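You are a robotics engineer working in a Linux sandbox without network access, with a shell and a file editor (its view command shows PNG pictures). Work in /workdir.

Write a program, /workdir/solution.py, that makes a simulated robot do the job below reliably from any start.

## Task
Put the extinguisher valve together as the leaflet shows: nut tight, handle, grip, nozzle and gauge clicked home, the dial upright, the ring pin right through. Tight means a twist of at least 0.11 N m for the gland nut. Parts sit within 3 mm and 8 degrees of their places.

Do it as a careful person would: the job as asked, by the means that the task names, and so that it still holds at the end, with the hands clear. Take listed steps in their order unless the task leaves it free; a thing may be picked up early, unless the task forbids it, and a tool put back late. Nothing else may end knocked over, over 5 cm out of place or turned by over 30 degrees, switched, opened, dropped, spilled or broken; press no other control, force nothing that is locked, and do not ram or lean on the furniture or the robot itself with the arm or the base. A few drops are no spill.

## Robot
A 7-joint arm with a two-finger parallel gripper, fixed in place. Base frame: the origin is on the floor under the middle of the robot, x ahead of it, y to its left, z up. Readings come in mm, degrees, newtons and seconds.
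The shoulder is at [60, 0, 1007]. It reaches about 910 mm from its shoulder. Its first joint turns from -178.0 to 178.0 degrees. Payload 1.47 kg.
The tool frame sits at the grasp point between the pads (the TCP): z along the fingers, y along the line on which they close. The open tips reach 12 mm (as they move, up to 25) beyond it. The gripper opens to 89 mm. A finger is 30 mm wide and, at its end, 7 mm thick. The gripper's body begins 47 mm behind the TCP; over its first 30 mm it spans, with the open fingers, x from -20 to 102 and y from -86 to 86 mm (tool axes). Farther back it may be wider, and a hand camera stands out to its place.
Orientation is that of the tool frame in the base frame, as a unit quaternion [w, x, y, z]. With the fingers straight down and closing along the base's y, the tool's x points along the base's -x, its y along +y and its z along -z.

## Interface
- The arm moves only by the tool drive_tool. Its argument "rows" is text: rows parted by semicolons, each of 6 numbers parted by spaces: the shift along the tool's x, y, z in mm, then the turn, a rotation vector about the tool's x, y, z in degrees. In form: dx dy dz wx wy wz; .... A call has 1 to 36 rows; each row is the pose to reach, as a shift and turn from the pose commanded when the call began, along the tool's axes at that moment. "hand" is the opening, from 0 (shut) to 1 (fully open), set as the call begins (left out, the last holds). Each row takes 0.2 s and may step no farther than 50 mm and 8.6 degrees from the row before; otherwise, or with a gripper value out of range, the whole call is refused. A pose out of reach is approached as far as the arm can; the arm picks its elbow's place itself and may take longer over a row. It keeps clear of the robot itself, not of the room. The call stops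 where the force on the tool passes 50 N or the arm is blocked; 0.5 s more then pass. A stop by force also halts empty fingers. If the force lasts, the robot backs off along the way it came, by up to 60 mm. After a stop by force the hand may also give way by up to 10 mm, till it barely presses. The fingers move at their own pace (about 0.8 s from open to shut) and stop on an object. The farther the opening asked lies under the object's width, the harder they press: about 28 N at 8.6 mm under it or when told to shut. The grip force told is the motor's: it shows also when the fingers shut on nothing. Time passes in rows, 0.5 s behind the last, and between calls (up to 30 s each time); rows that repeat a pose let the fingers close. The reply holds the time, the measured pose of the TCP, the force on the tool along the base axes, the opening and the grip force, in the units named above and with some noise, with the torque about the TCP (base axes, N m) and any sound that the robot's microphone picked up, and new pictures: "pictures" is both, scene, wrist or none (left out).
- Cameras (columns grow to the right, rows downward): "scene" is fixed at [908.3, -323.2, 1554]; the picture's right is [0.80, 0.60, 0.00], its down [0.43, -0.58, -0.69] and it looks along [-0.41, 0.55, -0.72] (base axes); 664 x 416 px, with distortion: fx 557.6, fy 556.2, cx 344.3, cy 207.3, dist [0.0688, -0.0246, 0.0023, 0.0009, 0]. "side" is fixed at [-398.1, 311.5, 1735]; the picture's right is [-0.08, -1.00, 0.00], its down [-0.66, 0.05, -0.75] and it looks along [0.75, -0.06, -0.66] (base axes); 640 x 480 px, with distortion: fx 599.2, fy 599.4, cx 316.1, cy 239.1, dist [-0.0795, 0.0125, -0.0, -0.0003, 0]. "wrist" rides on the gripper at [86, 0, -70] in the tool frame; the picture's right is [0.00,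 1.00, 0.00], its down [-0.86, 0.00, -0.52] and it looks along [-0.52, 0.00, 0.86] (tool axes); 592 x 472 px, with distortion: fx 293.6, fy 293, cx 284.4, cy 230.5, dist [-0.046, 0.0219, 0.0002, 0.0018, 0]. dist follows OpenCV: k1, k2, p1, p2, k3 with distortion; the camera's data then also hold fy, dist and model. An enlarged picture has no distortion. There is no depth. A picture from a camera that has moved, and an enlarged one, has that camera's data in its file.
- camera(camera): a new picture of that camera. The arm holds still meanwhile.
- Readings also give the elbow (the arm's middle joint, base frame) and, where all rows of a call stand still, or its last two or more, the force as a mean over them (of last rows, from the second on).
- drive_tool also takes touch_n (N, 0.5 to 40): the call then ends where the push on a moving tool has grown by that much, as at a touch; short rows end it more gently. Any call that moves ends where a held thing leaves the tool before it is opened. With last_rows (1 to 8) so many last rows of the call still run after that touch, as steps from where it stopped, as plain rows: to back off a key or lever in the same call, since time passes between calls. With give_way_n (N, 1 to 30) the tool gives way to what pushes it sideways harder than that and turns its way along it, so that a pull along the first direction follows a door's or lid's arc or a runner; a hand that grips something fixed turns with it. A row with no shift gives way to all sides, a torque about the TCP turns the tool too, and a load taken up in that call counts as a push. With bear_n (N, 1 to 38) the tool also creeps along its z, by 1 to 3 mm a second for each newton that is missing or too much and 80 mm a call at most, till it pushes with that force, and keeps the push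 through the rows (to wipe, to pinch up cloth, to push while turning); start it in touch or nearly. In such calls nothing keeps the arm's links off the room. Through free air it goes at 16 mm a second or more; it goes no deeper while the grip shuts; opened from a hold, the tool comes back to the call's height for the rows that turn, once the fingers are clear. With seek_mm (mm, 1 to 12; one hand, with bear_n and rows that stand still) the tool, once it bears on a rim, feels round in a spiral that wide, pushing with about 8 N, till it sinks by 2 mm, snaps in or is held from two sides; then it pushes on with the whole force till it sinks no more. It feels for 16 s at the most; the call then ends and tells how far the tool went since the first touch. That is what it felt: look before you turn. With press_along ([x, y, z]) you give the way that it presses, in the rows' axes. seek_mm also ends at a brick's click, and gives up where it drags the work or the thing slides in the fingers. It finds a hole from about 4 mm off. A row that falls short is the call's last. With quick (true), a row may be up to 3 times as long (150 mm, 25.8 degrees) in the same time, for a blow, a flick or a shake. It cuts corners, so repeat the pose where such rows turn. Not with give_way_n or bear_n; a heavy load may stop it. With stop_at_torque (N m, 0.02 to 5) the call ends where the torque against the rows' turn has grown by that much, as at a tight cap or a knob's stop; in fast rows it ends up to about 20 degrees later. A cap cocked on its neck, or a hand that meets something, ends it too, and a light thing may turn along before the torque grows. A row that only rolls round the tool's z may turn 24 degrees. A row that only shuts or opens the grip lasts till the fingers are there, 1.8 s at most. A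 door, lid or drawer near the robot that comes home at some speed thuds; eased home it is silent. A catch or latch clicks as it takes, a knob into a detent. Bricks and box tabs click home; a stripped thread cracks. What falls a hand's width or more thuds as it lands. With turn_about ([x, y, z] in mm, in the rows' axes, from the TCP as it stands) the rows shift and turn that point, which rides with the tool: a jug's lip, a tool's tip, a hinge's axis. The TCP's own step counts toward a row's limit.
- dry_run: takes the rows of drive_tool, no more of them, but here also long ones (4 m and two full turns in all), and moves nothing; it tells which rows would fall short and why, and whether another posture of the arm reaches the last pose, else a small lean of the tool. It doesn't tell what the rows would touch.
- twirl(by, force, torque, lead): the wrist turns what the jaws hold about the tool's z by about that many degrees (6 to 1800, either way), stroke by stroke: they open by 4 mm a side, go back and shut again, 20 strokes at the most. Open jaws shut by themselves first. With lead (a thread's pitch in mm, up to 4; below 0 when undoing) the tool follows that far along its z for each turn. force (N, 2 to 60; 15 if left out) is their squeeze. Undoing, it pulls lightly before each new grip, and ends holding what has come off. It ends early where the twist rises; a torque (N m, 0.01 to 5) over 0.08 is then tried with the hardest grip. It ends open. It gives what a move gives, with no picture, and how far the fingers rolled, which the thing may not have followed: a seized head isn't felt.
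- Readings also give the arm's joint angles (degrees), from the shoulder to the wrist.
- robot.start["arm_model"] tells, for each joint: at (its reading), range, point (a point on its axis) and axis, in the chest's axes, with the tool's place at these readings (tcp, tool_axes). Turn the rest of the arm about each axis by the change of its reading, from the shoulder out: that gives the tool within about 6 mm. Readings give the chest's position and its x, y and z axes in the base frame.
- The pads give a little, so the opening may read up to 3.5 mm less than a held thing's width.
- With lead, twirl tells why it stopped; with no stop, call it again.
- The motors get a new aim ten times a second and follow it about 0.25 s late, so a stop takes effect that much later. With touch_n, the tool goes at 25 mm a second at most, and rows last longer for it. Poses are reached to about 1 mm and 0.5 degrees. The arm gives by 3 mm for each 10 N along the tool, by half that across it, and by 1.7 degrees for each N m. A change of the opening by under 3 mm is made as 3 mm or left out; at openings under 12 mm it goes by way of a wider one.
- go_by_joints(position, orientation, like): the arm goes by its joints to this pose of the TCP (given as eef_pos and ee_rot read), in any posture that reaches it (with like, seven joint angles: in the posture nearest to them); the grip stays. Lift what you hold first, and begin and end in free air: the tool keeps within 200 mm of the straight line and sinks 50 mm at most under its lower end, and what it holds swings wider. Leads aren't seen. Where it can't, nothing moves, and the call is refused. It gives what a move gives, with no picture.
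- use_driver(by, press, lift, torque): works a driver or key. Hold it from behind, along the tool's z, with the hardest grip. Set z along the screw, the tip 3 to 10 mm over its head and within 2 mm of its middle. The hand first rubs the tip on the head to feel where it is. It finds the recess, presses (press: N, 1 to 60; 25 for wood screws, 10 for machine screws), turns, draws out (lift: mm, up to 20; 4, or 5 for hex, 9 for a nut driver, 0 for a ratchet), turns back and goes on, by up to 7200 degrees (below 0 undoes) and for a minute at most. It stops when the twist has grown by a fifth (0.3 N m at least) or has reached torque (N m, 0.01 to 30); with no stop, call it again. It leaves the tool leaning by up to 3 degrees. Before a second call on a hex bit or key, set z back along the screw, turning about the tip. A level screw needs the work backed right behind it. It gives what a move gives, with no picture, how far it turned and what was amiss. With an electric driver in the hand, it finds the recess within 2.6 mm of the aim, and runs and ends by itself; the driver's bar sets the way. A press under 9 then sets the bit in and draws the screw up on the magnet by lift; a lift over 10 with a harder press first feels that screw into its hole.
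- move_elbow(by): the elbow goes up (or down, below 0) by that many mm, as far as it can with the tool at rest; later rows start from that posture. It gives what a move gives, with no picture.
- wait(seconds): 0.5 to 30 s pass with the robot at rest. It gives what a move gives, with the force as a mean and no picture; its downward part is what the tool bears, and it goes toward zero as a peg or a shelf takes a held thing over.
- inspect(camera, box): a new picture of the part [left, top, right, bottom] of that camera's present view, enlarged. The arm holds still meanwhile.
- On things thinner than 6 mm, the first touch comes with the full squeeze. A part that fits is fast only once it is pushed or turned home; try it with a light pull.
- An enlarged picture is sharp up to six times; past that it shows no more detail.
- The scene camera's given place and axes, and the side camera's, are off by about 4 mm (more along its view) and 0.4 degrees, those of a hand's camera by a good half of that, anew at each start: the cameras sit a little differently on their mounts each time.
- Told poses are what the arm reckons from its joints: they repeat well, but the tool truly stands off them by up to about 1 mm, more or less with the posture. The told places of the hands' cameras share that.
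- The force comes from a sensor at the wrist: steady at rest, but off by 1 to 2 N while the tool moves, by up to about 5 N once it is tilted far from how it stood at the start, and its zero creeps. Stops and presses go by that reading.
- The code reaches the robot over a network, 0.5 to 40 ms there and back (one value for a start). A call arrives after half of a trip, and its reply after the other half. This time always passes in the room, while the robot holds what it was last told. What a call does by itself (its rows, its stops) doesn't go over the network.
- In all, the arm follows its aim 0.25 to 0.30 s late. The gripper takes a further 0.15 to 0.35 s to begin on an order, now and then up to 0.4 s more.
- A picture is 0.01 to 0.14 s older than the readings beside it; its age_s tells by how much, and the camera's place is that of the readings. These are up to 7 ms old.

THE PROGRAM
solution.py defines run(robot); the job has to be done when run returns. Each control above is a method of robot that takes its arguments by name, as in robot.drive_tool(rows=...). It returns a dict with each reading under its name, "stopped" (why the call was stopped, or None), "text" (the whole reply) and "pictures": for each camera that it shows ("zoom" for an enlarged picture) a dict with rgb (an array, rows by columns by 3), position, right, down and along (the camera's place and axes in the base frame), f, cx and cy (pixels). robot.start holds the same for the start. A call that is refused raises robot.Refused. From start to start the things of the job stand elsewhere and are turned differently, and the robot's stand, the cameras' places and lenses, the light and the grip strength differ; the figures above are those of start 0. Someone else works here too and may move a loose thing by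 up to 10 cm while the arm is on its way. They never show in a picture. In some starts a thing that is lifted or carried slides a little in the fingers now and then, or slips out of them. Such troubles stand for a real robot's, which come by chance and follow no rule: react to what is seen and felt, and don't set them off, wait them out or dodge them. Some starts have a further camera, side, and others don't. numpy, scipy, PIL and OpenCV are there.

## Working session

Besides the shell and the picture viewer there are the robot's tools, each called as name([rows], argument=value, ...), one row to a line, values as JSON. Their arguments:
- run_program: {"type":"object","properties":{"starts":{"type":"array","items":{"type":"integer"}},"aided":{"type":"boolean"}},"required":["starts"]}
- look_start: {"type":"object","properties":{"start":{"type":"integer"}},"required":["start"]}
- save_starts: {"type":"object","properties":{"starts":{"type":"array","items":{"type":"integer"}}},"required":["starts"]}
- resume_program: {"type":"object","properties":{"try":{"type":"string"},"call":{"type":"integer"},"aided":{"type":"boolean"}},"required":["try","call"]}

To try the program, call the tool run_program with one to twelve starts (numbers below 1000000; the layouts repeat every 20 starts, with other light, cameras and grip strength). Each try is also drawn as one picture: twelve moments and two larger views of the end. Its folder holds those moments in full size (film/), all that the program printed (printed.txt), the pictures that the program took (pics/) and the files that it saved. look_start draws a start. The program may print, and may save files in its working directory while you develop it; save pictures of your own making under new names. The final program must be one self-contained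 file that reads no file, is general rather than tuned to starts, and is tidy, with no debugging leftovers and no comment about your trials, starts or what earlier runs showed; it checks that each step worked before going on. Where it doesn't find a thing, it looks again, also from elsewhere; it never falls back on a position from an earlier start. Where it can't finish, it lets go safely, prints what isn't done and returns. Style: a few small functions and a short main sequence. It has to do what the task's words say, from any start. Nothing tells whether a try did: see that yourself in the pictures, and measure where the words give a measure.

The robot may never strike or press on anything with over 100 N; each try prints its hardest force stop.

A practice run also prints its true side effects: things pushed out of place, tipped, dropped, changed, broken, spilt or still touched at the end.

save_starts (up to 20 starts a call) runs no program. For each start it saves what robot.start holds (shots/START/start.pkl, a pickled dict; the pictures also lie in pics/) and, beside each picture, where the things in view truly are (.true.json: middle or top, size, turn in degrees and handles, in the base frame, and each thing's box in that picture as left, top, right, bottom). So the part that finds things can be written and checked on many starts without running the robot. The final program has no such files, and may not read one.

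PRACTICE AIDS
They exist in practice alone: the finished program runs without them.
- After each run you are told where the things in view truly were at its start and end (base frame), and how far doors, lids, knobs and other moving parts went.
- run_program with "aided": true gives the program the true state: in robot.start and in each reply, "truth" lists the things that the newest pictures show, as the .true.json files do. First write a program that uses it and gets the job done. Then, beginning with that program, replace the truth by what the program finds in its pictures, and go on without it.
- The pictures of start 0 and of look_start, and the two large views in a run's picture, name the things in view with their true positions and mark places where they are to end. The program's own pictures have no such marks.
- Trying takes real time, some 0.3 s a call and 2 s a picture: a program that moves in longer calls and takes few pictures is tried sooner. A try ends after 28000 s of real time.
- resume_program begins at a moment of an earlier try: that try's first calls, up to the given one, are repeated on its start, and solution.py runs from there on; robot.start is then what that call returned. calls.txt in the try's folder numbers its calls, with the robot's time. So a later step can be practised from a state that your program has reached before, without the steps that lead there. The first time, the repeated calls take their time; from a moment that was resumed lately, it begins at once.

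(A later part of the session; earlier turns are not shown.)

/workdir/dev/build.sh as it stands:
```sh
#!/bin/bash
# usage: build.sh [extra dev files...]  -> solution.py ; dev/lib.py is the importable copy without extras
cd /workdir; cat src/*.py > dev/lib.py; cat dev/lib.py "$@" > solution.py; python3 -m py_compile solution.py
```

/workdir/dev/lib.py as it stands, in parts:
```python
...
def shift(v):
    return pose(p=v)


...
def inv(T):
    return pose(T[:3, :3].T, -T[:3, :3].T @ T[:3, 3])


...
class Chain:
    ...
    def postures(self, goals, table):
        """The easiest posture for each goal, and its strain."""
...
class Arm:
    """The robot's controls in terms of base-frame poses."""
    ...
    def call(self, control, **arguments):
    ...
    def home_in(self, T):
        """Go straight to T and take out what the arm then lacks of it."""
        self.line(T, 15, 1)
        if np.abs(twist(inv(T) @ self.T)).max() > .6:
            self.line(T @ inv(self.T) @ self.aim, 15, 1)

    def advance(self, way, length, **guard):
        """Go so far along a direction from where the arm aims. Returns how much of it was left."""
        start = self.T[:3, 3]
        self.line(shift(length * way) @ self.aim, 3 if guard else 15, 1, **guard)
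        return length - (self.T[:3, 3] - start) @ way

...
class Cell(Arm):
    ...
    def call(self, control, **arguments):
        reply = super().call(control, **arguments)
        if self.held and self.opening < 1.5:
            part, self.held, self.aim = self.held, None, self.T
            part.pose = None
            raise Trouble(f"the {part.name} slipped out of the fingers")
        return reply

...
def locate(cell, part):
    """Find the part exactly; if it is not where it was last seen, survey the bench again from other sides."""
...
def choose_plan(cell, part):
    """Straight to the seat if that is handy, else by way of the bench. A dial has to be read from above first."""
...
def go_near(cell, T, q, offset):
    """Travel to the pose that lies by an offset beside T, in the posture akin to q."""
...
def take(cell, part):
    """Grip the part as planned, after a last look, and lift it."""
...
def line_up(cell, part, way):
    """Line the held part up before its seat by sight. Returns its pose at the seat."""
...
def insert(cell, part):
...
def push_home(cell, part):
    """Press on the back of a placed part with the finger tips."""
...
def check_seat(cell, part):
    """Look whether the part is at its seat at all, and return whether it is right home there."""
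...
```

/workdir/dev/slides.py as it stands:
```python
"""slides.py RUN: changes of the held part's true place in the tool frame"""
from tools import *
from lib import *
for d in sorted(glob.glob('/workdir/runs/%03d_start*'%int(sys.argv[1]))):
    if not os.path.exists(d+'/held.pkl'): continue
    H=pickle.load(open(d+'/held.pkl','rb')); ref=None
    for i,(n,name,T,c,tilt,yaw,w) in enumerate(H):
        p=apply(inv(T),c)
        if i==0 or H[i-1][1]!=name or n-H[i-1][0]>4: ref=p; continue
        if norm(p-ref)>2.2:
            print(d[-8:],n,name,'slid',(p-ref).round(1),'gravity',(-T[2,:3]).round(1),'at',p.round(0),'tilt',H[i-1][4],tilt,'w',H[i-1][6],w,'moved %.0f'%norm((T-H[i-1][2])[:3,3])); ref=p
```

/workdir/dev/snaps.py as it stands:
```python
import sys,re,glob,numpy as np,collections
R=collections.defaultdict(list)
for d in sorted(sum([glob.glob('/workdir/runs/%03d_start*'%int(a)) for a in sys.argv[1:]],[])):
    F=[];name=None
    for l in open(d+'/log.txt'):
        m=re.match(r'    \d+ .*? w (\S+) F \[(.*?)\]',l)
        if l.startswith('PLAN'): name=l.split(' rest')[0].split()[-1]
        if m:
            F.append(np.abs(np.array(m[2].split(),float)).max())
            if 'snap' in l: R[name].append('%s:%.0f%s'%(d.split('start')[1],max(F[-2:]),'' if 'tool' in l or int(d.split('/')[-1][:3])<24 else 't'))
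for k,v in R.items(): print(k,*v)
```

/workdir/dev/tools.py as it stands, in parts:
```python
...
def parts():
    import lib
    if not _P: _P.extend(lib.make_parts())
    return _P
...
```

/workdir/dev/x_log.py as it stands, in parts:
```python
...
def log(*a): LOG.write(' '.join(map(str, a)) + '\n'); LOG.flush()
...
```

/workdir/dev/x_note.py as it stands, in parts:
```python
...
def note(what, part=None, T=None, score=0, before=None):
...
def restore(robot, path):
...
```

```bash
cd /workdir && grep -n "PLAN grip\|did not click" runs/024_start18/log.txt | head -4; grep -n "PLAN grip" -A48 runs/024_start18/log.txt | cut -c1-170 | sed 's/  */ /g' | tail -36; grep -n "CHECKPOINT" runs/024_start5/log.txt; grep -n "PLAN grip" -A42 runs/024_start5/log.txt | cut -c1-170 | sed 's/  */ /g' | tail -26
```

```text
497:PLAN grip rest 0 SEAT 6.9 w 27.8 tilts [15, 15] at [-168.  -65.    7.] call 433
545:PRINT the grip did not click; trying again call 474
557:PRINT the grip did not click; trying again call 483
569:PRINT the grip did not click; trying again call 492
510- 445 [drive] t=825.3 r=664 [ 16.4 0.1 175.8] w 28.4 F [ 0.3 -0.4 0.6] | [-30. -1. 149.] 3/-90.0 tool [51.6 -1.2 14.4] 
511- 446 [drive] t=826.2 r=665 [ 16.5 0.1 175.9] w 28.4 F [ 0.2 -0.4 0.7] | [-30. -1. 149.] 3/-90.0 tool [51.7 -1.2 14.5] 
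512- 447 [picture 133]
513- inhand grip p133 0.91 moved [ 0.1 -0.3 0.3] turn [-0. 0.2 0.2] err [-0.6 -0.9 0.8] tilt 3/0
514- 448 [picture 134]
515- 449 [picture 135]
516- host p135 0.00 moved [0. 0. 0.] turn [0. 0. 0.]
517- 450 [drive] t=827.5 r=667 [ 16.5 0.1 175.9] w 28.4 F [ 0.1 -0.4 0.7] | [-30. 0. 149.] 3/-90.0 tool [51.7 -0.2 14.5] 
518- 451 [drive] t=829.7 r=669 [ 16.3 0.9 161.4] w 28.4 F [-0.4 -1.8 3.7] | [-30. 1. 134.] 3/-90.0 tool [51.6 -0.1 15.1] stopped in row 8: the force on the tool 
519- left 1.6 call 451
520- 452 [drive] t=830.8 r=670 [ 16.4 0.9 161. ] w 28.4 F [-0.9 -1.2 5.7] | [-30. 0. 134.] 3/-90.0 tool [51.6 -0.9 14.7] 
521- 453 [drive] t=832.0 r=671 [ 16.4 0.9 160.5] w 28.4 F [-0.1 -1.6 8.8] | [-30. 1. 133.] 3/-90.0 tool [51.7 -0.1 15.1] 
522- 454 [drive] t=833.1 r=672 [ 16.5 1.1 160.4] w 28.4 F [-0.6 -3. 12.4] | [-30. 1. 133.] 3/-90.0 tool [51.8 -0.3 15. ] 
523- 455 [drive] t=834.3 r=673 [ 16.5 1.1 160.2] w 28.4 F [-1.8 -3.9 17.3] | [-30. 1. 133.] 3/-90.0 tool [51.8 -0.2 14.8] 
524- 456 [drive] t=835.4 r=674 [ 16.5 1. 160.2] w 28.4 F [-1. -2.9 19.9] | [-30. 1. 133.] 2/-90.0 tool [51.8 -0.1 14.7] 
525- 457 [drive] t=836.6 r=675 [ 16.4 1. 160.2] w 28.4 F [-0.3 -4.1 24.3] | [-30. 1. 133.] 2/-90.0 tool [51.7 -0.2 14.6] 
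526- 458 [drive] t=837.7 r=676 [ 16.4 1. 160.1] w 28.4 F [-0.9 -3.8 27.4] | [-30. 1. 133.] 2/-90.0 tool [51.7 -0.2 14.6] 
527- 459 [drive] t=838.9 r=677 [ 16.5 1. 160.1] w 28.1 F [-2. -4.4 32. ] | [-30. 1. 133.] 2/-90.0 tool [51.8 -0.2 14.5] 
528- 460 [drive] t=840.0 r=678 [ 16.4 0.9 160. ] w 28.1 F [-0.8 -4.8 35.1] | [-30. 1. 133.] 2/-90.0 tool [51.7 -0.1 14.4] 
529- 461 [drive] t=841.2 r=679 [ 16.4 0.8 160.1] w 28.1 F [ 0. -4.5 39. ] | [-30. 1. 133.] 2/-90.0 tool [51.7 -0.1 14.4] 
530- 462 [drive] t=842.3 r=680 [ 16.4 0.8 160. ] w 28.1 F [-0.8 -4.3 42.2] | [-30. 1. 133.] 2/-90.0 tool [51.7 -0.1 14.3] 
531- 463 [drive] t=843.1 r=681 [ 16.1 0.6 160.9] w 28.1 F [-0. -0.5 4.1] | [-30. 0. 134.] 2/-90.0 tool [51.4 -0.8 14.3] 
532- pressed 1.1 call 463
533- 464 [drive] t=844.8 r=682 [ 16. -0.3 159.9] w 37.3 F [ 0.3 -0.5 0.9] | [-35. 0. 118.] 23/-90.0 
534- 465 [drive] t=846.1 r=683 [ 5.1 0.3 199.1] w 37.3 F [ 0.1 -0.5 0.8] | [-35. 0. 118.] 23/-90.0 
535- 466 [drive] t=847.5 r=683 [ 5.4 0.1 197.9] w 18.1 F [ 0.1 -0.5 0.9] | [-35. 0. 118.] 23/-90.0 
536- 467 [go_by] t=848.3 r=684 [ 28.5 -0.2 188.4] w 18.1 F [ 0.2 -0.5 1. ] | [-35. 0. 118.] 23/-90.0 
537- 468 [drive] t=849.3 r=684 [ 26.9 0.4 188. ] w 18.1 F [ 0.1 -0.5 1. ] | [-35. 0. 118.] 23/-90.0 
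538- 469 [drive] t=850.2 r=685 [ 28.3 -0.4 187.9] w 18.1 F [ 0.3 -0.7 1. ] | [-35. 0. 118.] 23/-90.0 
539- 470 [drive] t=852.4 r=686 [ 28.1 -0.4 168.1] w 18.1 F [ 0.4 -0.4 1. ] | [-35. 0. 118.] 23/-90.0 
540- tips at 0.2 call 470
541- 471 [drive] t=853.5 r=686 [ 28.2 -0.2 166. ] w 18.1 F [ 0.3 -0.5 1. ] | [-35. 0. 118.] 23/-90.0 
542- 472 [drive] t=854.7 r=687 [ 28.1 -0.2 163.8] w 18.1 F [ 0.2 -0.4 1.1] | [-36. 0. 118.] 22/-90.0 
543- 473 [drive] t=855.4 r=687 [ 27.1 -0.5 163.5] w 18.1 F [ 0.3 -0.4 1. ] | [-36. 0. 118.] 22/-90.0 
544- 474 [drive] t=856.6 r=688 [ 27. 0. 178.7] w 18.1 F [ 0.3 -0.3 0.8] | [-36. 0. 118.] 22/-90.0 
545-PRINT the grip did not click; trying again call 474
43:CHECKPOINT spring 40
82:CHECKPOINT stem 72
119:CHECKPOINT gland nut 102
165:CHECKPOINT handle 141
195:CHECKPOINT handle 167
243:CHECKPOINT grip 206
290:CHECKPOINT ring pin 245
333:CHECKPOINT gauge 281
407:CHECKPOINT nozzle 345
267- host p61 0.00 moved [ 0. -0.1 -0. ] turn [-0. -0. -0.]
268- 227 [drive] t=442.0 r=392 [ 11.5 0.3 174.3] w 28.0 F [ 0.4 0. -0.7] | [-29. -0. 148.] 0/-45.0 tool [40.9 -0.3 25.6] 
269- 228 [drive] t=444.1 r=393 [ 10.9 -0.1 159.3] w 28.0 F [ 0. -0.6 0.2] | [-30. -1. 133.] 0/-45.0 tool [40.9 -0.6 25.7] stopped in row 8: the force on the tool 
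270- left 0.6 call 228
271- 229 [drive] t=445.2 r=394 [ 11. -0.2 159.2] w 28.0 F [-0.8 -0.5 2.8] | [-30. -1. 133.] 0/-45.0 tool [40.9 -0.5 25.6] 
272- 230 [drive] t=446.4 r=395 [ 10.9 0.2 159.2] w 28.0 F [-0.6 -3.9 8.1] | [-31. -0. 133.] 0/-45.0 tool [41.6 -0.1 25.6] 
273- 231 [drive] t=447.5 r=396 [ 10.8 -0. 159.1] w 28.0 F [-0.6 -2.8 10.5] | [-31. -0. 133.] 0/-45.0 tool [41.5 0. 25.5] 
274- 232 [drive] t=448.7 r=397 [ 10.8 -0. 159.1] w 28.0 F [-0.2 -3.2 14.7] | [-31. -0. 133.] 0/-45.0 tool [41.4 -0. 25.6] 
275- 233 [drive] t=449.8 r=398 [ 10.9 -0.1 159. ] w 28.0 F [-1. -3.3 17.5] | [-31. -0. 133.] 0/-45.0 tool [41.5 0. 25.5] 
276- 234 [drive] t=450.9 r=399 [ 10.9 -0.1 158.9] w 28.0 F [-0.7 -4.2 21.5] | [-31. -0. 133.] 1/-45.0 tool [41.5 -0.1 25.4] 
277- 235 [drive] t=452.1 r=399 [ 10.7 -0.1 158.9] w 28.0 F [-0.1 -4.4 24.3] | [-31. -0. 133.] 1/-45.0 tool [41.4 -0.1 25.3] 
278- 236 [drive] t=453.2 r=400 [ 11.1 -0.2 158.7] w 28.0 F [-0.9 -5. 27. ] | [-31. -0. 133.] 1/-45.0 tool [41.7 -0. 25.1] 
279- 237 [drive] t=454.4 r=401 [ 11. -0.7 157.8] w 28.0 F [-0.7 -5.8 30.6] | [-30. -1. 132.] 0/-45.0 tool [41. -0.2 25.2] snap 
280- 238 [drive] t=455.1 r=402 [ 11. -0.6 157.8] w 28.0 F [-0.8 1.4 -0.7] | [-30. -1. 132.] 0/-45.0 tool [41. -0.2 25.1] 
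281- pressed -0.9 clicked call 238
282- 239 [drive] t=456.4 r=403 [ 11.7 -1.2 157.5] w 37.2 F [ 0.4 -0.2 -0.3] | [-30. -1. 132.] 0/-45.0 
283- 240 [drive] t=457.7 r=403 [ 11.7 -1.2 197.8] w 37.2 F [ 0.6 -0.2 -0.8] | [-30. -1. 132.] 0/-45.0 
284- 241 [go_by] t=459.9 r=404 [-88. -39.7 226.9] w 37.2 F [ 0.6 -0.3 -0.8] | [-30. -1. 132.] 0/-45.0 
285- 242 [drive] t=461.3 r=405 [-88. -39.7 227. ] w 88.8 F [ 0.6 -0.4 -0.7] | [-30. -1. 132.] 0/-45.0 
286- 243 [picture 62]
287- 244 [go_by] t=466.0 r=407 [ 21.5 -51.7 226.7] w 88.8 F [ 0.3 -0.1 -0.5] | [-30. -1. 132.] 0/-45.0 
288- 245 [picture 63]
289- final grip p63 0.88 moved [-0.4 0.1 -1.2] turn [-2.5 0. 0.2] err [-0.3 -0.9 1.7] tilt 0/3
290-CHECKPOINT ring pin 245
291- 246 [go_by] t=471.0 r=410 [ 98.2 4.4 233.4] w 88.8 F [ 0.6 -0.8 -0.7] | [142. 45. 41.] 4/-43.0 
292- 247 [drive] t=472.1 r=411 [ 97.4 4.4 149.8] w 88.8 F [ 0.3 -0.6 -0.6] | [142. 45. 41.] 4/-43.0 
```

```bash
cd /workdir && python3 dev/snaps.py 20 21 22 23 24 2>&1 | tail -40; cat > dev/e13.py <<'EOF'

EXTRA = False
def run(robot):
    cell = restore(robot, "/workdir/runs/024_start5/c_206.pkl")
    part = cell.parts[4]
    locate(cell, part); part.plan = choose_plan(cell, part); note("plan"); take(cell, part)
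    press = Arm.press
    Arm.press = lambda self, way, length, most, idle: press(self, way, length, 23, idle)
    insert(cell, part)
    Arm.press = press
    cell.call("wait", seconds=1)
    push_home(cell, part)
    check_seat(cell, part)
EOF
bash dev/build.sh dev/x_log.py dev/x_note.py dev/e13.py && echo built
```

```text
] 2:31 2:9 5:8 5:31
-19.54] 2:27
-68.88] 2:17
handle 2:24 0:28 13:25 18:23 2:26 3:28 5:17
grip 2:16 0:18 13:20 2:18 5:31
gauge 2:29 0:20 13:32t 2:28 5:32t
nozzle 2:28 0:35t 13:16 2:21t 5:23
built
```

resume_program(try="024_start5", call=206, aided=true)

```text
start 5: the program ran to its end; ended at 474 s after 44 calls; force stops 0; side effects: none; picture: runs/025_start5/film.png
truly, at the start (base frame, mm): valve spring middle [503.0, 62.0, 762.0], turned -178.0 degrees; valve stem middle [346.0, 274.0, 772.0], turned 18.0 degrees; ring pin middle [608.0, 216.0, 791.0], turned -43.0 degrees; gland nut middle [440.0, 176.0, 758.0], turned -122.0 degrees; carrying handle middle [390.0, 413.0, 769.0], turned -70.0 degrees; squeeze grip middle [270.0, 338.0, 758.0], turned -94.0 degrees; pressure gauge middle [725.0, 114.0, 762.0], turned 67.0 degrees; nozzle middle [673.0, 57.0, 759.0], turned -98.0 degrees; leaflet middle [717.0, 399.0, 883.0], turned -52.0 degrees
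truly, at the end (base frame, mm): valve spring middle [475.0, 284.0, 826.0], turned -64.0 degrees; valve stem middle [475.0, 285.0, 851.0], turned 3.0 degrees; ring pin middle [608.0, 216.0, 791.0], turned -43.0 degrees; gland nut middle [475.0, 284.0, 848.0], turned -102.0 degrees; carrying handle middle [452.0, 307.0, 855.0], turned -45.0 degrees; squeeze grip middle [440.0, 321.0, 862.0], turned -46.0 degrees; pressure gauge middle [725.0, 114.0, 762.0], turned 67.0 degrees; nozzle middle [673.0, 57.0, 759.0], turned -98.0 degrees; valve parts holder middle [588.0, 149.0, 762.0], turned -43.0 degrees; leaflet middle [717.0, 399.0, 883.0], turned -52.0 degrees; tap bonnet middle [716.0, 16.0, 759.0], turned 135.0 degrees; tap bonnet middle [765.0, 65.0, 759.0], turned 135.0 degrees; tap bonnet middle [815.0, 115.0, 759.0], turned 135.0 degrees
```

```bash
cd /workdir && cut -c1-150 runs/025_start5/log.txt | sed 's/  */ /g' | tail -30
```

```text
 225 [drive] t=442.8 r=255 [ 11.9 -0.2 176.9] w 28.0 F [ 0.4 -0.1 -0.8] | [-30. -1. 149.] 0/-45.0 tool [41.8 -0.3 27.4] 
 226 [drive] t=444.8 r=257 [ 11.4 -0.1 161.4] w 28.0 F [ 0.1 -0.4 0.1] | [-30. -1. 134.] 0/-45.0 tool [41.3 -0.4 26.9] stopped in row 8: the fo
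 left 1.1 call 226
 227 [drive] t=445.9 r=257 [ 11.3 0. 161.4] w 28.0 F [-0.1 -1.6 3.2] | [-30. -1. 133.] 0/-45.0 tool [41.2 -0.6 28. ] 
 228 [drive] t=447.1 r=258 [ 11.4 0.1 161.3] w 28.0 F [-1.3 -2.9 7.9] | [-30. -1. 133.] 0/-45.0 tool [41.3 -0.6 27.9] 
 229 [drive] t=448.2 r=259 [ 11.3 0. 161.3] w 28.0 F [-0.8 -2.9 10.6] | [-30. -1. 133.] 0/-45.0 tool [41.2 -0.6 27.8] 
 230 [drive] t=449.4 r=260 [ 11.3 0. 161.2] w 28.0 F [-0.3 -3.3 14.8] | [-31. -0. 133.] 0/-45.0 tool [41.9 0. 27.8] 
 231 [drive] t=450.5 r=260 [ 11.4 -0. 161.1] w 28.0 F [-1.2 -3.6 17.8] | [-30. -1. 133.] 1/-45.0 tool [41.2 -0.7 27.7] 
 232 [drive] t=451.6 r=261 [ 11.4 -0.2 161. ] w 28.0 F [-0.7 -4.1 21.7] | [-31. -0. 133.] 1/-45.0 tool [41.9 0.1 27.7] 
 233 [drive] t=452.8 r=262 [ 11.4 -0.2 160.8] w 28.0 F [-0.1 -4. 24.3] | [-31. -0. 133.] 1/-45.0 tool [41.9 -0.1 27.5] 
 234 [drive] t=453.5 r=262 [ 11.5 -0.7 161.5] w 28.0 F [ 0.1 -1.2 2.5] | [-30. -1. 134.] 1/-45.0 tool [41.3 -0.3 27.2] 
 pressed 1.1 call 234
 235 [drive] t=454.8 r=263 [ 11.4 -0.8 161.4] w 36.8 F [ 0.4 0.1 -0.2] | [-32. -0. 119.] 24/-44.0 
 236 [drive] t=456.1 r=264 [ 11.9 -1.9 201.5] w 36.8 F [ 0.4 -0.1 -0.6] | [-32. -0. 119.] 24/-44.0 
 237 [wait] t=457.6 r=264 [ 11.9 -1.9 201.2] w 36.8 F [ 0.3 -0.1 -0.5] | [-32. -0. 119.] 24/-44.0 
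 238 [drive] t=458.8 r=265 [ 11.9 -1.9 201.2] w 18.0 F [ 0.4 -0.1 -0.5] | [-32. -0. 119.] 24/-44.0 
 239 [go_by] t=459.6 r=265 [ 20. -0.3 185.4] w 18.0 F [ 0.5 -0.2 -0.4] | [-32. -0. 119.] 24/-44.0 
 240 [drive] t=460.6 r=265 [ 20.4 -0.2 185.3] w 18.0 F [ 0.4 -0.1 -0.3] | [-32. -0. 119.] 24/-44.0 
 241 [drive] t=462.7 r=267 [ 20.4 -0.4 164.9] w 18.0 F [ 0.6 -0.1 -0.3] | [-51. 1. 112.] 21/-46.0 
 tips at -0.4 call 241
 242 [drive] t=463.8 r=267 [ 20.3 -0.4 163.1] w 18.0 F [ 0.4 -0.1 -0.3] | [-51. 1. 112.] 21/-46.0 
 243 [drive] t=465.0 r=268 [ 20.6 -0.2 159.8] w 18.0 F [ 0.4 -0.2 -0.5] | [-51. 1. 112.] 21/-46.0 
 244 [drive] t=465.7 r=268 [ 20.5 -0.1 160. ] w 18.0 F [ 0.5 -0.2 -0.4] | [-51. 1. 112.] 21/-46.0 
 245 [drive] t=466.6 r=268 [ 21.1 0.1 174.9] w 18.0 F [ 0.3 0. -0.8] | [-51. 1. 112.] 21/-46.0 
 246 [go_by] t=468.1 r=269 [-88.6 -40.5 227.2] w 18.0 F [ 0.6 -0.5 -0.9] | [-51. 1. 112.] 21/-46.0 
 247 [drive] t=469.6 r=270 [-88.6 -40.5 227.3] w 88.8 F [ 0.6 -0.6 -0.7] | [-51. 1. 112.] 21/-46.0 
 248 [picture 4]
 249 [go_by] t=474.4 r=272 [ 21.2 -51.9 227. ] w 88.8 F [ 0.4 -0.4 -0.7] | [-51. 1. 112.] 21/-46.0 
 250 [picture 5]
 final grip p5 0.41 moved [ 0.8 -0. -0.3] turn [ 0.1 -0. -1.2] err [-22.6 0.6 -19.2] tilt 21/0
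```

```bash
cd /workdir && cat > dev/e13.py <<'EOF'

EXTRA = False
def run(robot):
    cell = restore(robot, "/workdir/runs/024_start5/c_206.pkl")
    part = cell.parts[4]
    locate(cell, part); part.plan = choose_plan(cell, part); note("plan"); take(cell, part)
    log("grasp", part.plan.grasp, "force", cell.reading["grip_force"])
    way = -Z
    go_near(cell, part.plan.poses[1] @ inv(cell.in_hand), part.plan.postures[1], -part.lead * way)
    goal = line_up(cell, part, way)
    cell.home_in(shift(6 * cell.valve[:3, 0]) @ cell.T)
    idle = cell.force
    cell.advance(way, 20, touch_n=4)
    cell.clicked = False
    cell.press(way, 3, 45, idle)
    cell.advance(way, -10)
EOF
bash dev/build.sh dev/x_log.py dev/x_note.py dev/e13.py && echo built; dev/py dev/slides.py 24 2>&1 | tail -20
```

```text
built
_start18 199 handle slid [ 44.    0.1 118.4] gravity [0.3 0.  0.9] at [ 70.  43. 172.] tilt 90 90 w 35.1 0.0 moved 126
_start18 292 handle slid [-152.2   23.8   44.2] gravity [-0.8 -0.   0.6] at [-160.  -11.   69.] tilt 90 90 w 45.9 0.0 moved 125
_start18 334 handle slid [140.3   3.8  76.5] gravity [0.6 0.  0.8] at [150.  38. 112.] tilt 91 90 w 45.9 30.8 moved 122
_start18 335 handle slid [-25.3   0.4 -33.7] gravity [0.6 0.  0.8] at [125.  39.  78.] tilt 90 90 w 30.8 0.0 moved 42
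_start18 377 handle slid [2.1 0.3 1.9] gravity [ 0.3 -0.   0.9] at [ 2. 35. 35.] tilt 90 87 w 45.9 45.9 moved 177
4_start2 236 handle slid [ 6.7 -0.8 49.9] gravity [-0.  0.  1.] at [42. -1. 71.] tilt 0 30 w 37.5 38.1 moved 164
4_start2 242 handle slid [ 3.9  0.3 -3.3] gravity [ 0. -0.  1.] at [46. -1. 68.] tilt 30 27 w 38.1 37.5 moved 3
4_start2 243 handle slid [ 6.   0.2 -6.6] gravity [ 0. -0.  1.] at [52. -1. 61.] tilt 27 19 w 37.5 37.5 moved 11
4_start2 246 handle slid [ 4.3  1.1 -7.3] gravity [-0.  0.  1.] at [57.  1. 54.] tilt 19 9 w 37.5 37.5 moved 14
4_start2 249 handle slid [-2.6 -0.2  4.7] gravity [ 0. -0.  1.] at [54.  0. 59.] tilt 9 16 w 37.5 37.5 moved 18
4_start2 255 handle slid [-2.5  0.7  3.5] gravity [0. 0. 1.] at [51.  1. 62.] tilt 18 20 w 37.5 37.5 moved 3
4_start2 256 handle slid [-4.4 -0.7  2.5] gravity [-0.  0.  1.] at [47.  0. 65.] tilt 20 24 w 37.5 37.5 moved 9
4_start2 258 handle slid [ 7.1 -1.  -9.2] gravity [-0. -0.  1.] at [54. -1. 56.] tilt 24 13 w 37.5 37.5 moved 11
4_start2 261 handle slid [-0.1  1.7  2.9] gravity [-0. -0.  1.] at [54.  1. 58.] tilt 12 14 w 37.5 37.5 moved 21
4_start2 264 handle slid [  7.8   0.1 -12.1] gravity [ 0. -0.  1.] at [62.  1. 46.] tilt 14 2 w 37.5 37.5 moved 124
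4_start2 368 ring pin slid [ 0.9  0.4 -2.1] gravity [-0. -1. -0.] at [-5. -0. 40.] tilt 52 90 w 4.0 4.0 moved 69
4_start2 459 nozzle slid [-4.3  1.6 -5.5] gravity [-0.3 -0.   0.9] at [ 1.  0. 20.] tilt 89 100 w 21.1 19.5 moved 14
4_start3 134 stem slid [ 1.8  0.3 -1.5] gravity [-0.  0.  1.] at [ 0.  0. 28.] tilt 1 4 w 8.0 8.0 moved 11
4_start3 234 handle slid [ 1.8  1.5 -0.1] gravity [ 0.6 -0.   0.8] at [ -8. -33.  25.] tilt 0 0 w 46.0 46.0 moved 2
4_start5 316 gauge slid [-1.2 -0.5 -3. ] gravity [-0.4  0.9  0.3] at [10. -0. 17.] tilt 90 90 w 29.6 29.6 moved 2
```

resume_program(try="024_start5", call=206, aided=true)

```text
start 5: the program ran to its end; ended at 460 s after 34 calls; force stops 0; side effects: valve lever is still touched; picture: runs/026_start5/film.png
truly, at the start (base frame, mm): valve spring middle [503.0, 62.0, 762.0], turned -178.0 degrees; valve stem middle [346.0, 274.0, 772.0], turned 18.0 degrees; ring pin middle [608.0, 216.0, 791.0], turned -43.0 degrees; gland nut middle [440.0, 176.0, 758.0], turned -122.0 degrees; carrying handle middle [390.0, 413.0, 769.0], turned -70.0 degrees; squeeze grip middle [270.0, 338.0, 758.0], turned -94.0 degrees; pressure gauge middle [725.0, 114.0, 762.0], turned 67.0 degrees; nozzle middle [673.0, 57.0, 759.0], turned -98.0 degrees; leaflet middle [717.0, 399.0, 883.0], turned -52.0 degrees
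truly, at the end (base frame, mm): valve stem middle [475.0, 285.0, 851.0], turned 2.0 degrees; ring pin middle [608.0, 216.0, 791.0], turned -43.0 degrees; gland nut middle [475.0, 284.0, 848.0], turned -102.0 degrees; carrying handle middle [452.0, 307.0, 855.0], turned -45.0 degrees; squeeze grip middle [458.0, 302.0, 890.0], turned -45.0 degrees; pressure gauge middle [725.0, 114.0, 762.0], turned 67.0 degrees; nozzle middle [673.0, 57.0, 759.0], turned -98.0 degrees; valve parts holder middle [588.0, 149.0, 762.0], turned -43.0 degrees; leaflet middle [717.0, 399.0, 883.0], turned -52.0 degrees; tap bonnet middle [716.0, 16.0, 759.0], turned 135.0 degrees; tap bonnet middle [765.0, 65.0, 759.0], turned 135.0 degrees; tap bonnet middle [815.0, 115.0, 759.0], turned 135.0 degrees; tap plunger middle [769.0, -23.0, 773.0], turned 135.0 degrees; tap plunger middle [811.0, 19.0, 773.0], turned 135.0 degrees
```

```bash
cd /workdir && grep -A4 grasp runs/026_start5/log.txt | tail -5; cut -c1-150 runs/026_start5/log.txt | sed 's/  */ /g' | tail -17
```

```text
grasp [[-1.    0.    0.   -8.  ]
 [ 0.    1.    0.    0.  ]
 [ 0.    0.   -1.   36.16]
 [ 0.    0.    0.    1.  ]] force 27.6
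    221 [drive] t=439.0 r=18 [-157.3 -138.6  142.2] w 28.0 F [ 0.3 -0.1 -0.3] | [-183. -108.  116.] 0/-94.0 tool [40.2  0.5 25.8]   
 host p3 0.00 moved [-0.2 -0.2 -0. ] turn [-0. 0. 0.]
 225 [drive] t=443.2 r=22 [ 10.2 -0.1 175.5] w 28.0 F [ 0.4 0.1 -0.7] | [-31. -0. 149.] 0/-45.0 tool [40.7 0.2 26.2] 
 226 [drive] t=444.1 r=23 [ 15.6 -0.3 175.4] w 28.0 F [ 0.1 -0.1 -0.7] | [-25. -0. 149.] 0/-45.0 tool [40.5 0.4 26.1] 
 227 [drive] t=446.1 r=24 [ 15.4 0.3 162.2] w 28.0 F [ 0.1 -0.1 0.3] | [-25. -0. 135.] 0/-45.0 tool [40.3 -0.2 26.9] stopped in row 7: the for
 228 [drive] t=447.2 r=25 [ 15.4 0.3 162.1] w 28.0 F [ 0.7 -0.4 2.6] | [-25. -0. 135.] 0/-45.0 tool [40.3 -0.4 26.7] 
 229 [drive] t=448.3 r=26 [ 15.4 0.3 162.1] w 28.0 F [-0.8 -5.1 8.4] | [-25. -0. 135.] 0/-45.0 tool [40.3 -0.4 26.7] 
 230 [drive] t=449.5 r=27 [ 15.5 0.3 162. ] w 28.0 F [-0.9 -3.3 10.6] | [-25. -0. 135.] 0/-45.0 tool [40.4 -0.3 26.6] 
 231 [drive] t=450.6 r=28 [ 15.3 0.3 162. ] w 28.0 F [-0.5 -3.4 14.7] | [-25. -0. 135.] 0/-45.0 tool [40.3 -0.3 26.5] 
 232 [drive] t=451.8 r=29 [ 15.3 0.3 162. ] w 28.0 F [-0.9 -5.2 18.4] | [-25. -0. 135.] 0/-45.0 tool [40.3 -0.3 26.5] 
 233 [drive] t=452.9 r=30 [ 15.4 0.2 162. ] w 28.0 F [-1.1 -4.3 22. ] | [-25. -0. 135.] 0/-45.0 tool [40.4 -0.3 26.5] 
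 234 [drive] t=454.0 r=31 [ 15.3 0. 161.9] w 28.0 F [-0.5 -3.8 24.5] | [-25. -0. 135.] 0/-45.0 tool [40.3 -0.3 26.3] 
 235 [drive] t=455.2 r=32 [ 15.3 0. 161.8] w 28.0 F [-1.1 -6.4 29.2] | [-25. -0. 135.] 1/-45.0 tool [40.3 -0.3 26.2] 
 236 [drive] t=456.3 r=33 [ 15.2 -0.3 161.3] w 28.0 F [-1.6 -5.7 31. ] | [-25. -0. 134.] 2/-45.0 tool [40.3 -0.2 26.7] 
 237 [drive] t=457.5 r=34 [ 14.8 -0.1 160.3] w 28.0 F [-1.3 -5.6 33. ] | [-26. 1. 132.] 4/-45.0 tool [40.6 0.2 27.6] 
 238 [drive] t=458.6 r=35 [ 14.3 -0. 159. ] w 28.0 F [-2.1 -5.1 34.5] | [-26. 1. 130.] 7/-45.0 tool [40.2 0.1 28.3] 
 239 [drive] t=459.4 r=36 [ 14.1 -0.8 158.9] w 28.0 F [ 0.3 -0.4 0.2] | [-26. -1. 130.] 7/-45.0 tool [40. -0.6 28.1] 
 240 [drive] t=460.3 r=37 [ 14.3 -0.6 168.7] w 28.0 F [ 0.5 -0.1 -0.7] | [-25. -0. 140.] 7/-45.0 tool [39.4 -0.1 28. ] 
```

```bash
cd /workdir && for s in 0 5 13; do echo == $s; awk '/PLAN nozzle/{f=1} f' runs/024_start$s/log.txt | awk '/host/{g=1} g' | sed 's/  */ /g; s/\[drive\] t=[0-9.]* r=[0-9]*//; s/\[ /[/g; s/ \]/]/g' | cut -c1-125 | grep -v picture | head -19; done
```

```text
== 0
 host p114 0.00 moved [0.2 -0.1 -0.7] turn [0. 0. -0.]
 455  [83.4 -9.6 77.1] w 20.5 F [-0.1 -0.1 -0.2] | [67. 0. 60.] 90/-135.0 tool [2.1 0. 26.] 
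 456  [73.8 -10. 78.5] w 20.5 F [0.3 -0.1 -0.1] | [57. -0. 61.] 90/-135.0 tool [2.4 0.5 25.9] stopped in row 7: the force on 
 left 7.6 call 456
 457  [67.7 -5.7 77.2] w 18.4 F [7.7 -0.7 -0.3] | [55. 3. 59.] 93/-126.0 tool [5.3 1.5 23.3] [('the tool went since the first
 458  [67.8 -5.8 77.] w 18.4 F [1.1 0.1 -0.4] | [55. 3. 59.] 94/-126.0 tool [5.1 1.4 23.3] stopped in row 2: the force on the
 459  [67.7 -6.4 77.1] w 18.4 F [1.1 -0.8 -0.8] | [56. 3. 59.] 94/-127.0 tool [5.4 1.5 22.8] stopped in row 4: the force on t
 left 1.9 call 459
 460  [67.5 -6.7 77.2] w 18.4 F [4.2 0. -0.8] | [56. 3. 59.] 94/-127.0 tool [5.6 1.4 22.8] 
 461  [67.5 -6.8 77.4] w 18.4 F [6.1 0.2 -1.2] | [56. 3. 59.] 93/-127.0 tool [5.6 1.4 23.] 
 462  [67.3 -6.9 77.5] w 18.4 F [8.4 -0.5 -0.3] | [56. 3. 59.] 93/-128.0 tool [5.8 1.4 23.1] 
 463  [67.2 -7.1 77.6] w 18.4 F [10.3 -0.1 -0.6] | [56. 3. 60.] 93/-128.0 tool [5.3 0.8 22.5] 
 464  [66.9 -7.2 77.6] w 18.4 F [12.4 0.1 -0.1] | [55. 2. 60.] 93/-128.0 tool [4.7 1.3 22.6] 
 465  [66.4 -7.3 77.6] w 18.4 F [14.5 -1.6 0.6] | [55. 2. 60.] 93/-128.0 tool [5.1 1.2 22.3] 
 466  [66.3 -7.3 77.6] w 18.4 F [16.4 -1.9 0.4] | [55. 2. 60.] 93/-128.0 tool [5.1 1.2 22.2] 
 467  [64.9 -7.5 77.4] w 18.4 F [17.8 -1. -0.2] | [54. 2. 59.] 94/-128.0 tool [5.5 1.5 22.9] 
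 468  [64.7 -7.6 77.2] w 18.4 F [20.2 -1.4 -0.1] | [54. 2. 59.] 94/-128.0 tool [5.4 1.3 22.6] 
 469  [64.4 -7.5 77.2] w 18.4 F [21.9 -1.2 -0.7] | [54. 2. 59.] 94/-128.0 tool [5.6 1.4 22.4] 
 470  [64.3 -7.6 77.1] w 18.4 F [23.8 -1.2 -1.] | [54. 2. 59.] 94/-128.0 tool [5.6 1.3 22.3] 
== 5
 host p85 0.00 moved [-0.1 0. 0.1] turn [0. -0. 0.]
 371  [83.1 5.1 81.6] w 20.0 F [0.8 0.2 -0.5] | [66. -1. 61.] 90/45.0 tool [-3.3 -0.5 26.7] 
 372  [82.3 5.6 81.6] w 20.0 F [0.5 0.1 -0.5] | [66. -0. 61.] 90/45.0 tool [-3.3 -0.3 26.6] 
 373  [71.7 5.5 82.2] w 20.0 F [0.4 -0.7 -0.8] | [55. -1. 61.] 89/47.0 tool [-3.9 -0.6 27.1] stopped in row 6: the force on t
 left 6.3 call 373
 374  [71.6 5.4 82.5] w 20.0 F [3.4 -0.8 -0.7] | [55. -1. 61.] 89/47.0 tool [-4.1 -0.5 27.2] 
 375  [71.6 5.4 82.3] w 20.0 F [5.9 1. -0.1] | [55. -1. 61.] 89/47.0 tool [-4. -0.6 27.1] 
 376  [71.3 5.4 82.4] w 20.0 F [8.4 0.2 0.] | [55. -1. 61.] 89/47.0 tool [-4.2 -0.5 27.] 
 377  [70.8 5.3 82.4] w 20.0 F [11.3 0.5 -0.1] | [54. -0. 62.] 89/48.0 tool [-3.1 -0.1 26.3] 
 378  [70. 5.3 82.9] w 20.0 F [13.2 -0.3 0.1] | [54. -1. 62.] 89/48.0 tool [-3.6 -0.7 26.7] 
 379  [69.6 5.2 83.] w 20.0 F [15.4 0.1 0.1] | [53. -0. 62.] 89/49.0 tool [-3.3 0.1 26.8] 
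 380  [69.1 5.4 82.9] w 20.0 F [17.8 -1. 1.8] | [53. -0. 62.] 89/49.0 tool [-3.5 -0.2 26.4] 
 381  [68.5 5.3 83.] w 20.0 F [20. 0. 0.8] | [52. -1. 62.] 88/49.0 tool [-3.5 -0.7 26.7] 
 382  [67.8 5. 83.2] w 20.0 F [22.6 0.1 0.5] | [52. -1. 62.] 88/49.0 tool [-4. -0.5 26.3] 
 383  [64.1 5.4 81.9] w 19.6 F [20.5 -1.8 1.3] | [49. -0. 61.] 90/46.0 tool [-4. -0.1 26.] snap 
 384  [64.1 5.5 81.9] w 19.6 F [1.3 -0.7 -0.1] | [49. -0. 61.] 90/46.0 tool [-4. -0.2 26.] 
 pressed -0.9 clicked call 384
 385  [64.2 5.5 81.9] w 28.0 F [0.2 -0.1 -0.2] | [49. -0. 61.] 90/46.0 
 386  [92.3 13. 109.2] w 28.0 F [0.4 -0.1 -0.4] | [49. -0. 61.] 90/46.0 
== 13
 host p230 0.00 moved [0.2 1.4 -0.4] turn [0.1 0. 0.]
 825  [83.7 -4.8 81.9] w 20.0 F [0.9 2.1 0.4] | [66. 2. 60.] 89/-141.0 tool [3.2 -0.4 28.9] 
 826  [71.5 -5.3 82.1] w 20.0 F [1.5 2.3 0.5] | [54. 1. 60.] 90/-133.0 tool [3.5 -0.1 28.9] stopped in row 7: the force on th
 left 5.2 call 826
 827  [71.4 -5.3 82.3] w 20.0 F [3.9 2.2 0.1] | [54. 1. 60.] 90/-135.0 tool [3.6 -0.1 28.9] 
 828  [71.2 -5.4 82.6] w 20.0 F [6. 2.2 -0.3] | [54. 1. 60.] 90/-137.0 tool [3.8 -0.1 29.1] 
 829  [71.3 -5.7 82.6] w 20.0 F [8.7 3.2 0.3] | [54. 1. 60.] 89/-140.0 tool [3.6 -0.2 29.2] 
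 830  [70.5 -5.4 82.7] w 20.0 F [10.1 1.5 1.8] | [52. 1. 60.] 90/-139.0 tool [3.2 0. 29.7] 
 831  [69.7 -5.9 82.7] w 20.0 F [12.9 2.9 1.6] | [52. 1. 60.] 89/-141.0 tool [3.7 -0.3 29.2] 
 832  [69.2 -5.9 82.8] w 20.0 F [14.7 1.5 1.7] | [52. 0. 60.] 89/-142.0 tool [3.3 0.4 29.3] 
 833  [68.7 -5.8 83.1] w 20.0 F [16.1 1.6 1.1] | [52. 0. 60.] 89/-143.0 tool [3.8 0.5 29.2] 
 834  [65.5 -5.7 82.6] w 20.0 F [15.7 0.6 2.2] | [48. 1. 60.] 89/-140.0 tool [3.4 -0.2 29.2] snap 
 835  [65.3 -5.7 82.7] w 20.0 F [1.8 2.1 0.] | [48. 1. 60.] 89/-141.0 tool [3.5 -0.2 29.1] 
 pressed -0.3 clicked call 835
 836  [65.8 -5. 82.6] w 29.2 F [1.1 1.7 0.4] | [48. 1. 60.] 89/-140.0 
 837  [92.8 -12.9 110.6] w 29.2 F [0.6 1.8 0.1] | [48. 1. 60.] 89/-140.0 
 838  [92.4 -13.7 183.3] w 29.2 F [1. 2.1 -0.1] | [48. 1. 60.] 89/-140.0 
 839 [go_by] t=1628.9 r=1367 [43.5 -80.2 185.1] w 29.2 F [0.4 1.2 0.1] | [48. 1. 60.] 89/-140.0 
 840  [44.1 -80.4 149.2] w 29.2 F [0.3 1.1 0.6] | [48. 1. 60.] 89/-140.0 
```

```bash
cd /workdir && grep -v "^    [0-9]" runs/024_start13/log.txt | sed 's/  */ /g; s/\[ /[/g; s/ \]/]/g' | grep -v "host\|^ left\|pressed" | cut -c1-130 | head -60
```

```text
CALIB scene 17
CALIB side 18
CHECKPOINT spring 40
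PLAN spring rest 0 SEAT 0.4 w 14 tilts [1, 0] at [117. -118. 10.] call 47
 pregrasp spring p21 0.82 moved [-1.7 0.9 -0.] turn [-0. 0. -0.] err [0.8 0.2 1.] tilt 0/1
 inhand spring p22 0.63 moved [-0. 0.1 -0.2] turn [-0. -0.1 -0.] err [0.1 1.2 1.5] tilt 0/0
 final spring p25 0.62 moved [-0.4 0. 0.2] turn [0.6 -0.1 0.] err [0.5 0.9 -1.4] tilt 0/1
CHECKPOINT stem 71
PLAN stem rest 0 SEAT 0.6 w 8 tilts [0, 0] at [102. -67. 22.] call 78
 pregrasp stem p28 0.34 moved [-0.2 -0.1 0.] turn [0. 0. 0.] err [-0.8 2.1 -1.3] tilt 0/0
PRINT the stem is no longer where it was; trying again call 83
CHECKPOINT stem 83
PLAN stem rest 0 SEAT 0.6 w 8 tilts [0, 0] at [101. -66. 22.] call 92
 pregrasp stem p31 0.91 moved [-1.6 1. -0.] turn [0. 0. -0.] err [1.5 0.3 -1.] tilt 0/0
 inhand stem p32 0.61 moved [-0.1 0. -0.1] turn [0.1 0. -0.] err [-0.1 0. -0.4] tilt 0/0
 final stem p36 0.84 moved [0. -1. -0.2] turn [0.1 0. 0.] err [-1.3 1.9 -1.] tilt 0/0
CHECKPOINT gland nut 118
PLAN gland nut rest 0 SEAT 2.2 w 27 tilts [0, 0] at [-97. -171. 8.] call 126
 pregrasp nut p39 0.94 moved [1. -0.1 -0.1] turn [0. 0. -0.] err [-1.1 2.3 -1.] tilt 0/0
 inhand nut p40 0.49 moved [-0.1 0. -0.] turn [-0. 0.1 -0.] err [-0.1 -1.3 -1.4] tilt 0/0
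 final nut p44 0.72 moved [-0.1 -0.8 -1.6] turn [1.8 0.9 -0.1] err [-1.2 1.8 1.2] tilt 0/2
CHECKPOINT handle 159
PLAN handle rest 1 STOPOVER 6.1 w 45.7 tilts [42, 48] at [-155. 19. 18.] call 255
 pregrasp handle p91 0.76 moved [-0.5 1.5 0.] turn [0. 0.3 -0.] err [-1.1 -0.4 -0.6] tilt 90/91
 inhand handle p92 0.73 moved [-0.3 -0.1 -1.1] turn [-0. -0.1 0.] err [0.2 -0. 0.2] tilt 1/0
CHECKPOINT handle 275
PLAN handle rest 0 SEAT 0.5 w 37.6 tilts [0, 0] at [-100. -101. 27.] call 373
 pregrasp handle p141 0.77 moved [-0.5 0.3 -0.] turn [-0. 0. -0.2] err [0.3 0.7 -1.1] tilt 0/0
 inhand handle p142 0.74 moved [-0.4 0.1 -0.2] turn [0. 0.2 -0.1] err [0.2 1.1 -1.2] tilt 0/0
 final handle p146 0.61 moved [0.3 -1.3 3.2] turn [-1.5 0.3 0.2] err [-2. 2.2 -3.4] tilt 0/2
 tips at -0.2 clicked call 413
PRINT the handle is not in its place; trying again call 415
CHECKPOINT handle 416
 final handle p148 0.60 moved [0.8 -1. 2.7] turn [-1.7 0.6 0.2] err [-2.6 1.9 -2.9] tilt 0/2
 tips at 0.0 clicked call 426
PRINT the handle is not in its place; trying again call 428
CHECKPOINT handle 429
 final handle p150 0.59 moved [0.2 -1.1 2.8] turn [-1.6 0.5 0.3] err [-2. 2. -3.] tilt 0/2
 tips at -0.5 clicked call 440
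PRINT the handle is not in its place; trying again call 442
CHECKPOINT handle 443
 final handle p152 0.60 moved [0.1 -1.2 2.5] turn [-1.7 0.5 0.2] err [-1.8 2.2 -2.7] tilt 0/2
 tips at 0.2 clicked call 453
PRINT the handle is not in its place; trying again call 455
CHECKPOINT handle 456
 final handle p154 0.60 moved [0.1 -1.3 2.6] turn [-1.6 0.4 0.2] err [-1.9 2.2 -2.8] tilt 0/2
 tips at -0.1 clicked call 467
PRINT the handle is not in its place; trying again call 469
CHECKPOINT handle 470
 final handle p156 0.61 moved [0.1 -1.3 2.5] turn [-1.7 0.4 0.2] err [-1.9 2.3 -2.7] tilt 0/2
 tips at 0.5 clicked call 480
PRINT the handle is not in its place; trying again call 482
CHECKPOINT handle 483
 final handle p158 0.60 moved [0.1 -1.4 2.] turn [-1.5 0.5 0.1] err [-1.9 2.3 -2.1] tilt 0/2
CHECKPOINT grip 489
PLAN grip rest 0 SEAT 2.4 w 27.8 tilts [2, 0] at [-217. -108. 6.] call 493
 pregrasp grip p161 0.86 moved [-1.6 0.8 0.] turn [0. 0. -0.3] err [0.9 2. 0.8] tilt 0/2
 inhand grip p162 0.80 moved [-0.3 -0.2 -0.1] turn [-0. 0.2 0.2] err [-1.3 1.5 1.2] tilt 3/0
 final grip p166 0.69 moved [-0.2 -1.4 0.1] turn [-2.9 0.6 0.2] err [-1.6 2.3 -1.2] tilt 0/3
CHECKPOINT ring pin 525
```

```bash
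cd /workdir && cat dev/t16.py; sed -n '/CHECKPOINT handle 275/,/PLAN handle/p' runs/024_start13/log.txt | grep -n "picture" | awk '{printf "%s:%s ", $2,$4}'; echo; dev/py dev/t16.py 24 13 275 95 3 2>&1 | tail; dev/py dev/t16.py 24 13 159 45 3 2>&1 | tail
```

```text
"""t16.py RUN START CHECKPOINT PIC PART: replay an examine"""
from tools import *
import lib
from lib import *
from t14 import load_cell
run,start,c,k,pi=map(int,sys.argv[1:6])
cell=load_cell(run,start,c); part=cell.parts[pi]
views=[getview((run,start),j,None,cell.wood) for j in (k,k+1)]
t=[t for t in views[0].raw['truth'] if part.name.split()[-1] in t['name'] and not t['name'].startswith('tap')][0]; middle=np.array(t['centre']); print(t)
floor=floor_spots(cell); floor=floor[norm((floor-middle)[:,:2])<part.shape.radius+20]
views=cell.screened(views)
for n,rest,spots in trials(cell,part,views,floor):
    print('rest',n,len(spots),[('%.2f'%s,(apply(T,part.shape.middle)-middle).round(0).tolist(),round(clearance(part.shape,T,cell.fixtures,0),1)) for s,T in search(part.shape,part.placements(rest,max(16,int(part.shape.radius))),spots,views,2.4)])
F=recognise(cell,views,2.4,floor,part)
for f in F: print(f.part.name,f.rest,'%.2f'%f.score,(f.middle-middle).round(1),'tilt %.1f'%angle(f.pose[:3,2],Z))
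F=[f for f in F if f.part is part][:3]
if F: sheet([crop(v,part.shape,[f.pose for f in F],500) for v in views],'v/a.png',2)
280:95] 282:96] 284:97] 286:98] 288:99] 290:100] 292:101] 294:102] 297:103] 299:104] 301:105] 303:106] 305:107] 307:108] 309:109] 311:110] 313:111] 315:112] 317:113] 319:114] 321:115] 323:116] 325:117] 327:118] 329:119] 331:120] 333:121] 335:122] 337:123] 339:124] 341:125] 343:126] 346:127] 348:128] 350:129] 352:130] 354:131] 356:132] 358:133] 360:134] 362:135] 364:136] 366:137] 368:138] 370:139] 373:140] 
{'name': 'carrying handle', 'centre': [440.0, 248.0, 777.0], 'size': [115.0, 38.0, 54.0], 'yaw': -119.0, 'tilt': 0, 'foot_top_z': [750.0, 804.0]}
rest 0 87 [('0.63', [-2.0, -2.0, 1.0], np.float64(0.0)), ('0.31', [-66.0, -55.0, 1.0], np.float64(0.0))]
rest 1 39 [('0.32', [-29.0, -66.0, -7.0], np.float64(0.0)), ('0.31', [-16.0, -6.0, -7.0], np.float64(0.0))]
rest 2 39 [('0.38', [0.0, -13.0, -7.0], np.float64(0.0)), ('0.33', [-38.0, -59.0, -7.0], np.float64(0.0))]
rest 3 46 [('0.42', [-34.0, -80.0, -11.0], np.float64(0.0)), ('0.41', [-10.0, -10.0, -11.0], np.float64(0.0)), ('0.34', [-32.0, -45.0, -11.0], np.float64(0.0)), ('0.32', [-51.0, -41.0, -11.0], np.float64(0.0)), ('0.31', [10.0, -14.0, -11.0], np.float64(0.0))]
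rest 4 91 [('0.41', [-18.0, -21.0, 1.0], np.float64(0.0)), ('0.33', [-34.0, -13.0, 1.0], np.float64(0.0)), ('0.31', [-36.0, -46.0, 1.0], np.float64(0.0))]
rest 5 104 [('0.35', [-46.0, -66.0, 31.0], np.float64(0.0)), ('0.33', [-23.0, -91.0, 31.0], np.float64(0.0))]
handle 0 0.47 [-2.6 -1.7  1.1] tilt 0.0
nozzle 0 0.45 [  1.2   6.4 -16.6] tilt 85.7
{'name': 'carrying handle', 'centre': [485.0, 372.0, 769.0], 'size': [115.0, 38.0, 54.0], 'yaw': -43.0, 'tilt': 90, 'foot_top_z': [750.0, 788.0]}
rest 0 235 [('0.39', [47.0, -56.0, 9.0], np.float64(-4.6)), ('0.35', [19.0, 9.0, 9.0], np.float64(0.0)), ('0.34', [31.0, -55.0, 9.0], np.float64(-4.6)), ('0.34', [1.0, -11.0, 9.0], np.float64(0.0)), ('0.33', [55.0, -36.0, 9.0], np.float64(-0.5)), ('0.32', [18.0, -23.0, 9.0], np.float64(0.0))]
rest 1 338 [('0.70', [-1.0, -2.0, 1.0], np.float64(0.0)), ('0.46', [45.0, -54.0, 1.0], np.float64(-0.4)), ('0.44', [42.0, -5.0, 1.0], np.float64(0.0)), ('0.42', [53.0, -38.0, 1.0], np.float64(-0.4)), ('0.39', [-14.0, 11.0, 1.0], np.float64(0.0)), ('0.36', [-2.0, -52.0, 1.0], np.float64(0.0))]
rest 2 338 [('0.55', [47.0, -50.0, 1.0], np.float64(-0.4)), ('0.51', [2.0, -2.0, 1.0], np.float64(0.0)), ('0.48', [27.0, 28.0, 1.0], np.float64(0.0)), ('0.41', [38.0, 2.0, 1.0], np.float64(0.0)), ('0.41', [16.0, 8.0, 1.0], np.float64(0.0)), ('0.41', [-10.0, -12.0, 1.0], np.float64(0.0))]
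rest 3 160 [('0.52', [20.0, 5.0, -3.0], np.float64(0.0)), ('0.49', [15.0, 20.0, -3.0], np.float64(0.0)), ('0.41', [36.0, -5.0, -3.0], np.float64(0.0)), ('0.40', [38.0, -53.0, -3.0], np.float64(-4.8)), ('0.39', [53.0, -43.0, -3.0], np.float64(-3.0)), ('0.38', [17.0, -51.0, -3.0], np.float64(0.0))]
rest 4 221 [('0.46', [11.0, 10.0, 9.0], np.float64(0.0)), ('0.41', [-4.0, 26.0, 9.0], np.float64(0.0)), ('0.36', [36.0, -55.0, 9.0], np.float64(0.0)), ('0.36', [14.0, -18.0, 9.0], np.float64(0.0)), ('0.36', [46.0, -19.0, 9.0], np.float64(0.0)), ('0.36', [16.0, -55.0, 9.0], np.float64(0.0))]
rest 5 335 [('0.37', [20.0, -44.0, 39.0], np.float64(0.0)), ('0.36', [8.0, -32.0, 39.0], np.float64(0.0)), ('0.32', [38.0, -54.0, 39.0], np.float64(0.0)), ('0.32', [15.0, -89.0, 39.0], np.float64(-0.2))]
handle 1 0.51 [ 0.  -3.1  0.9] tilt 90.0
nozzle 0 0.48 [23.5 -8.6 -8.6] tilt 85.7
```

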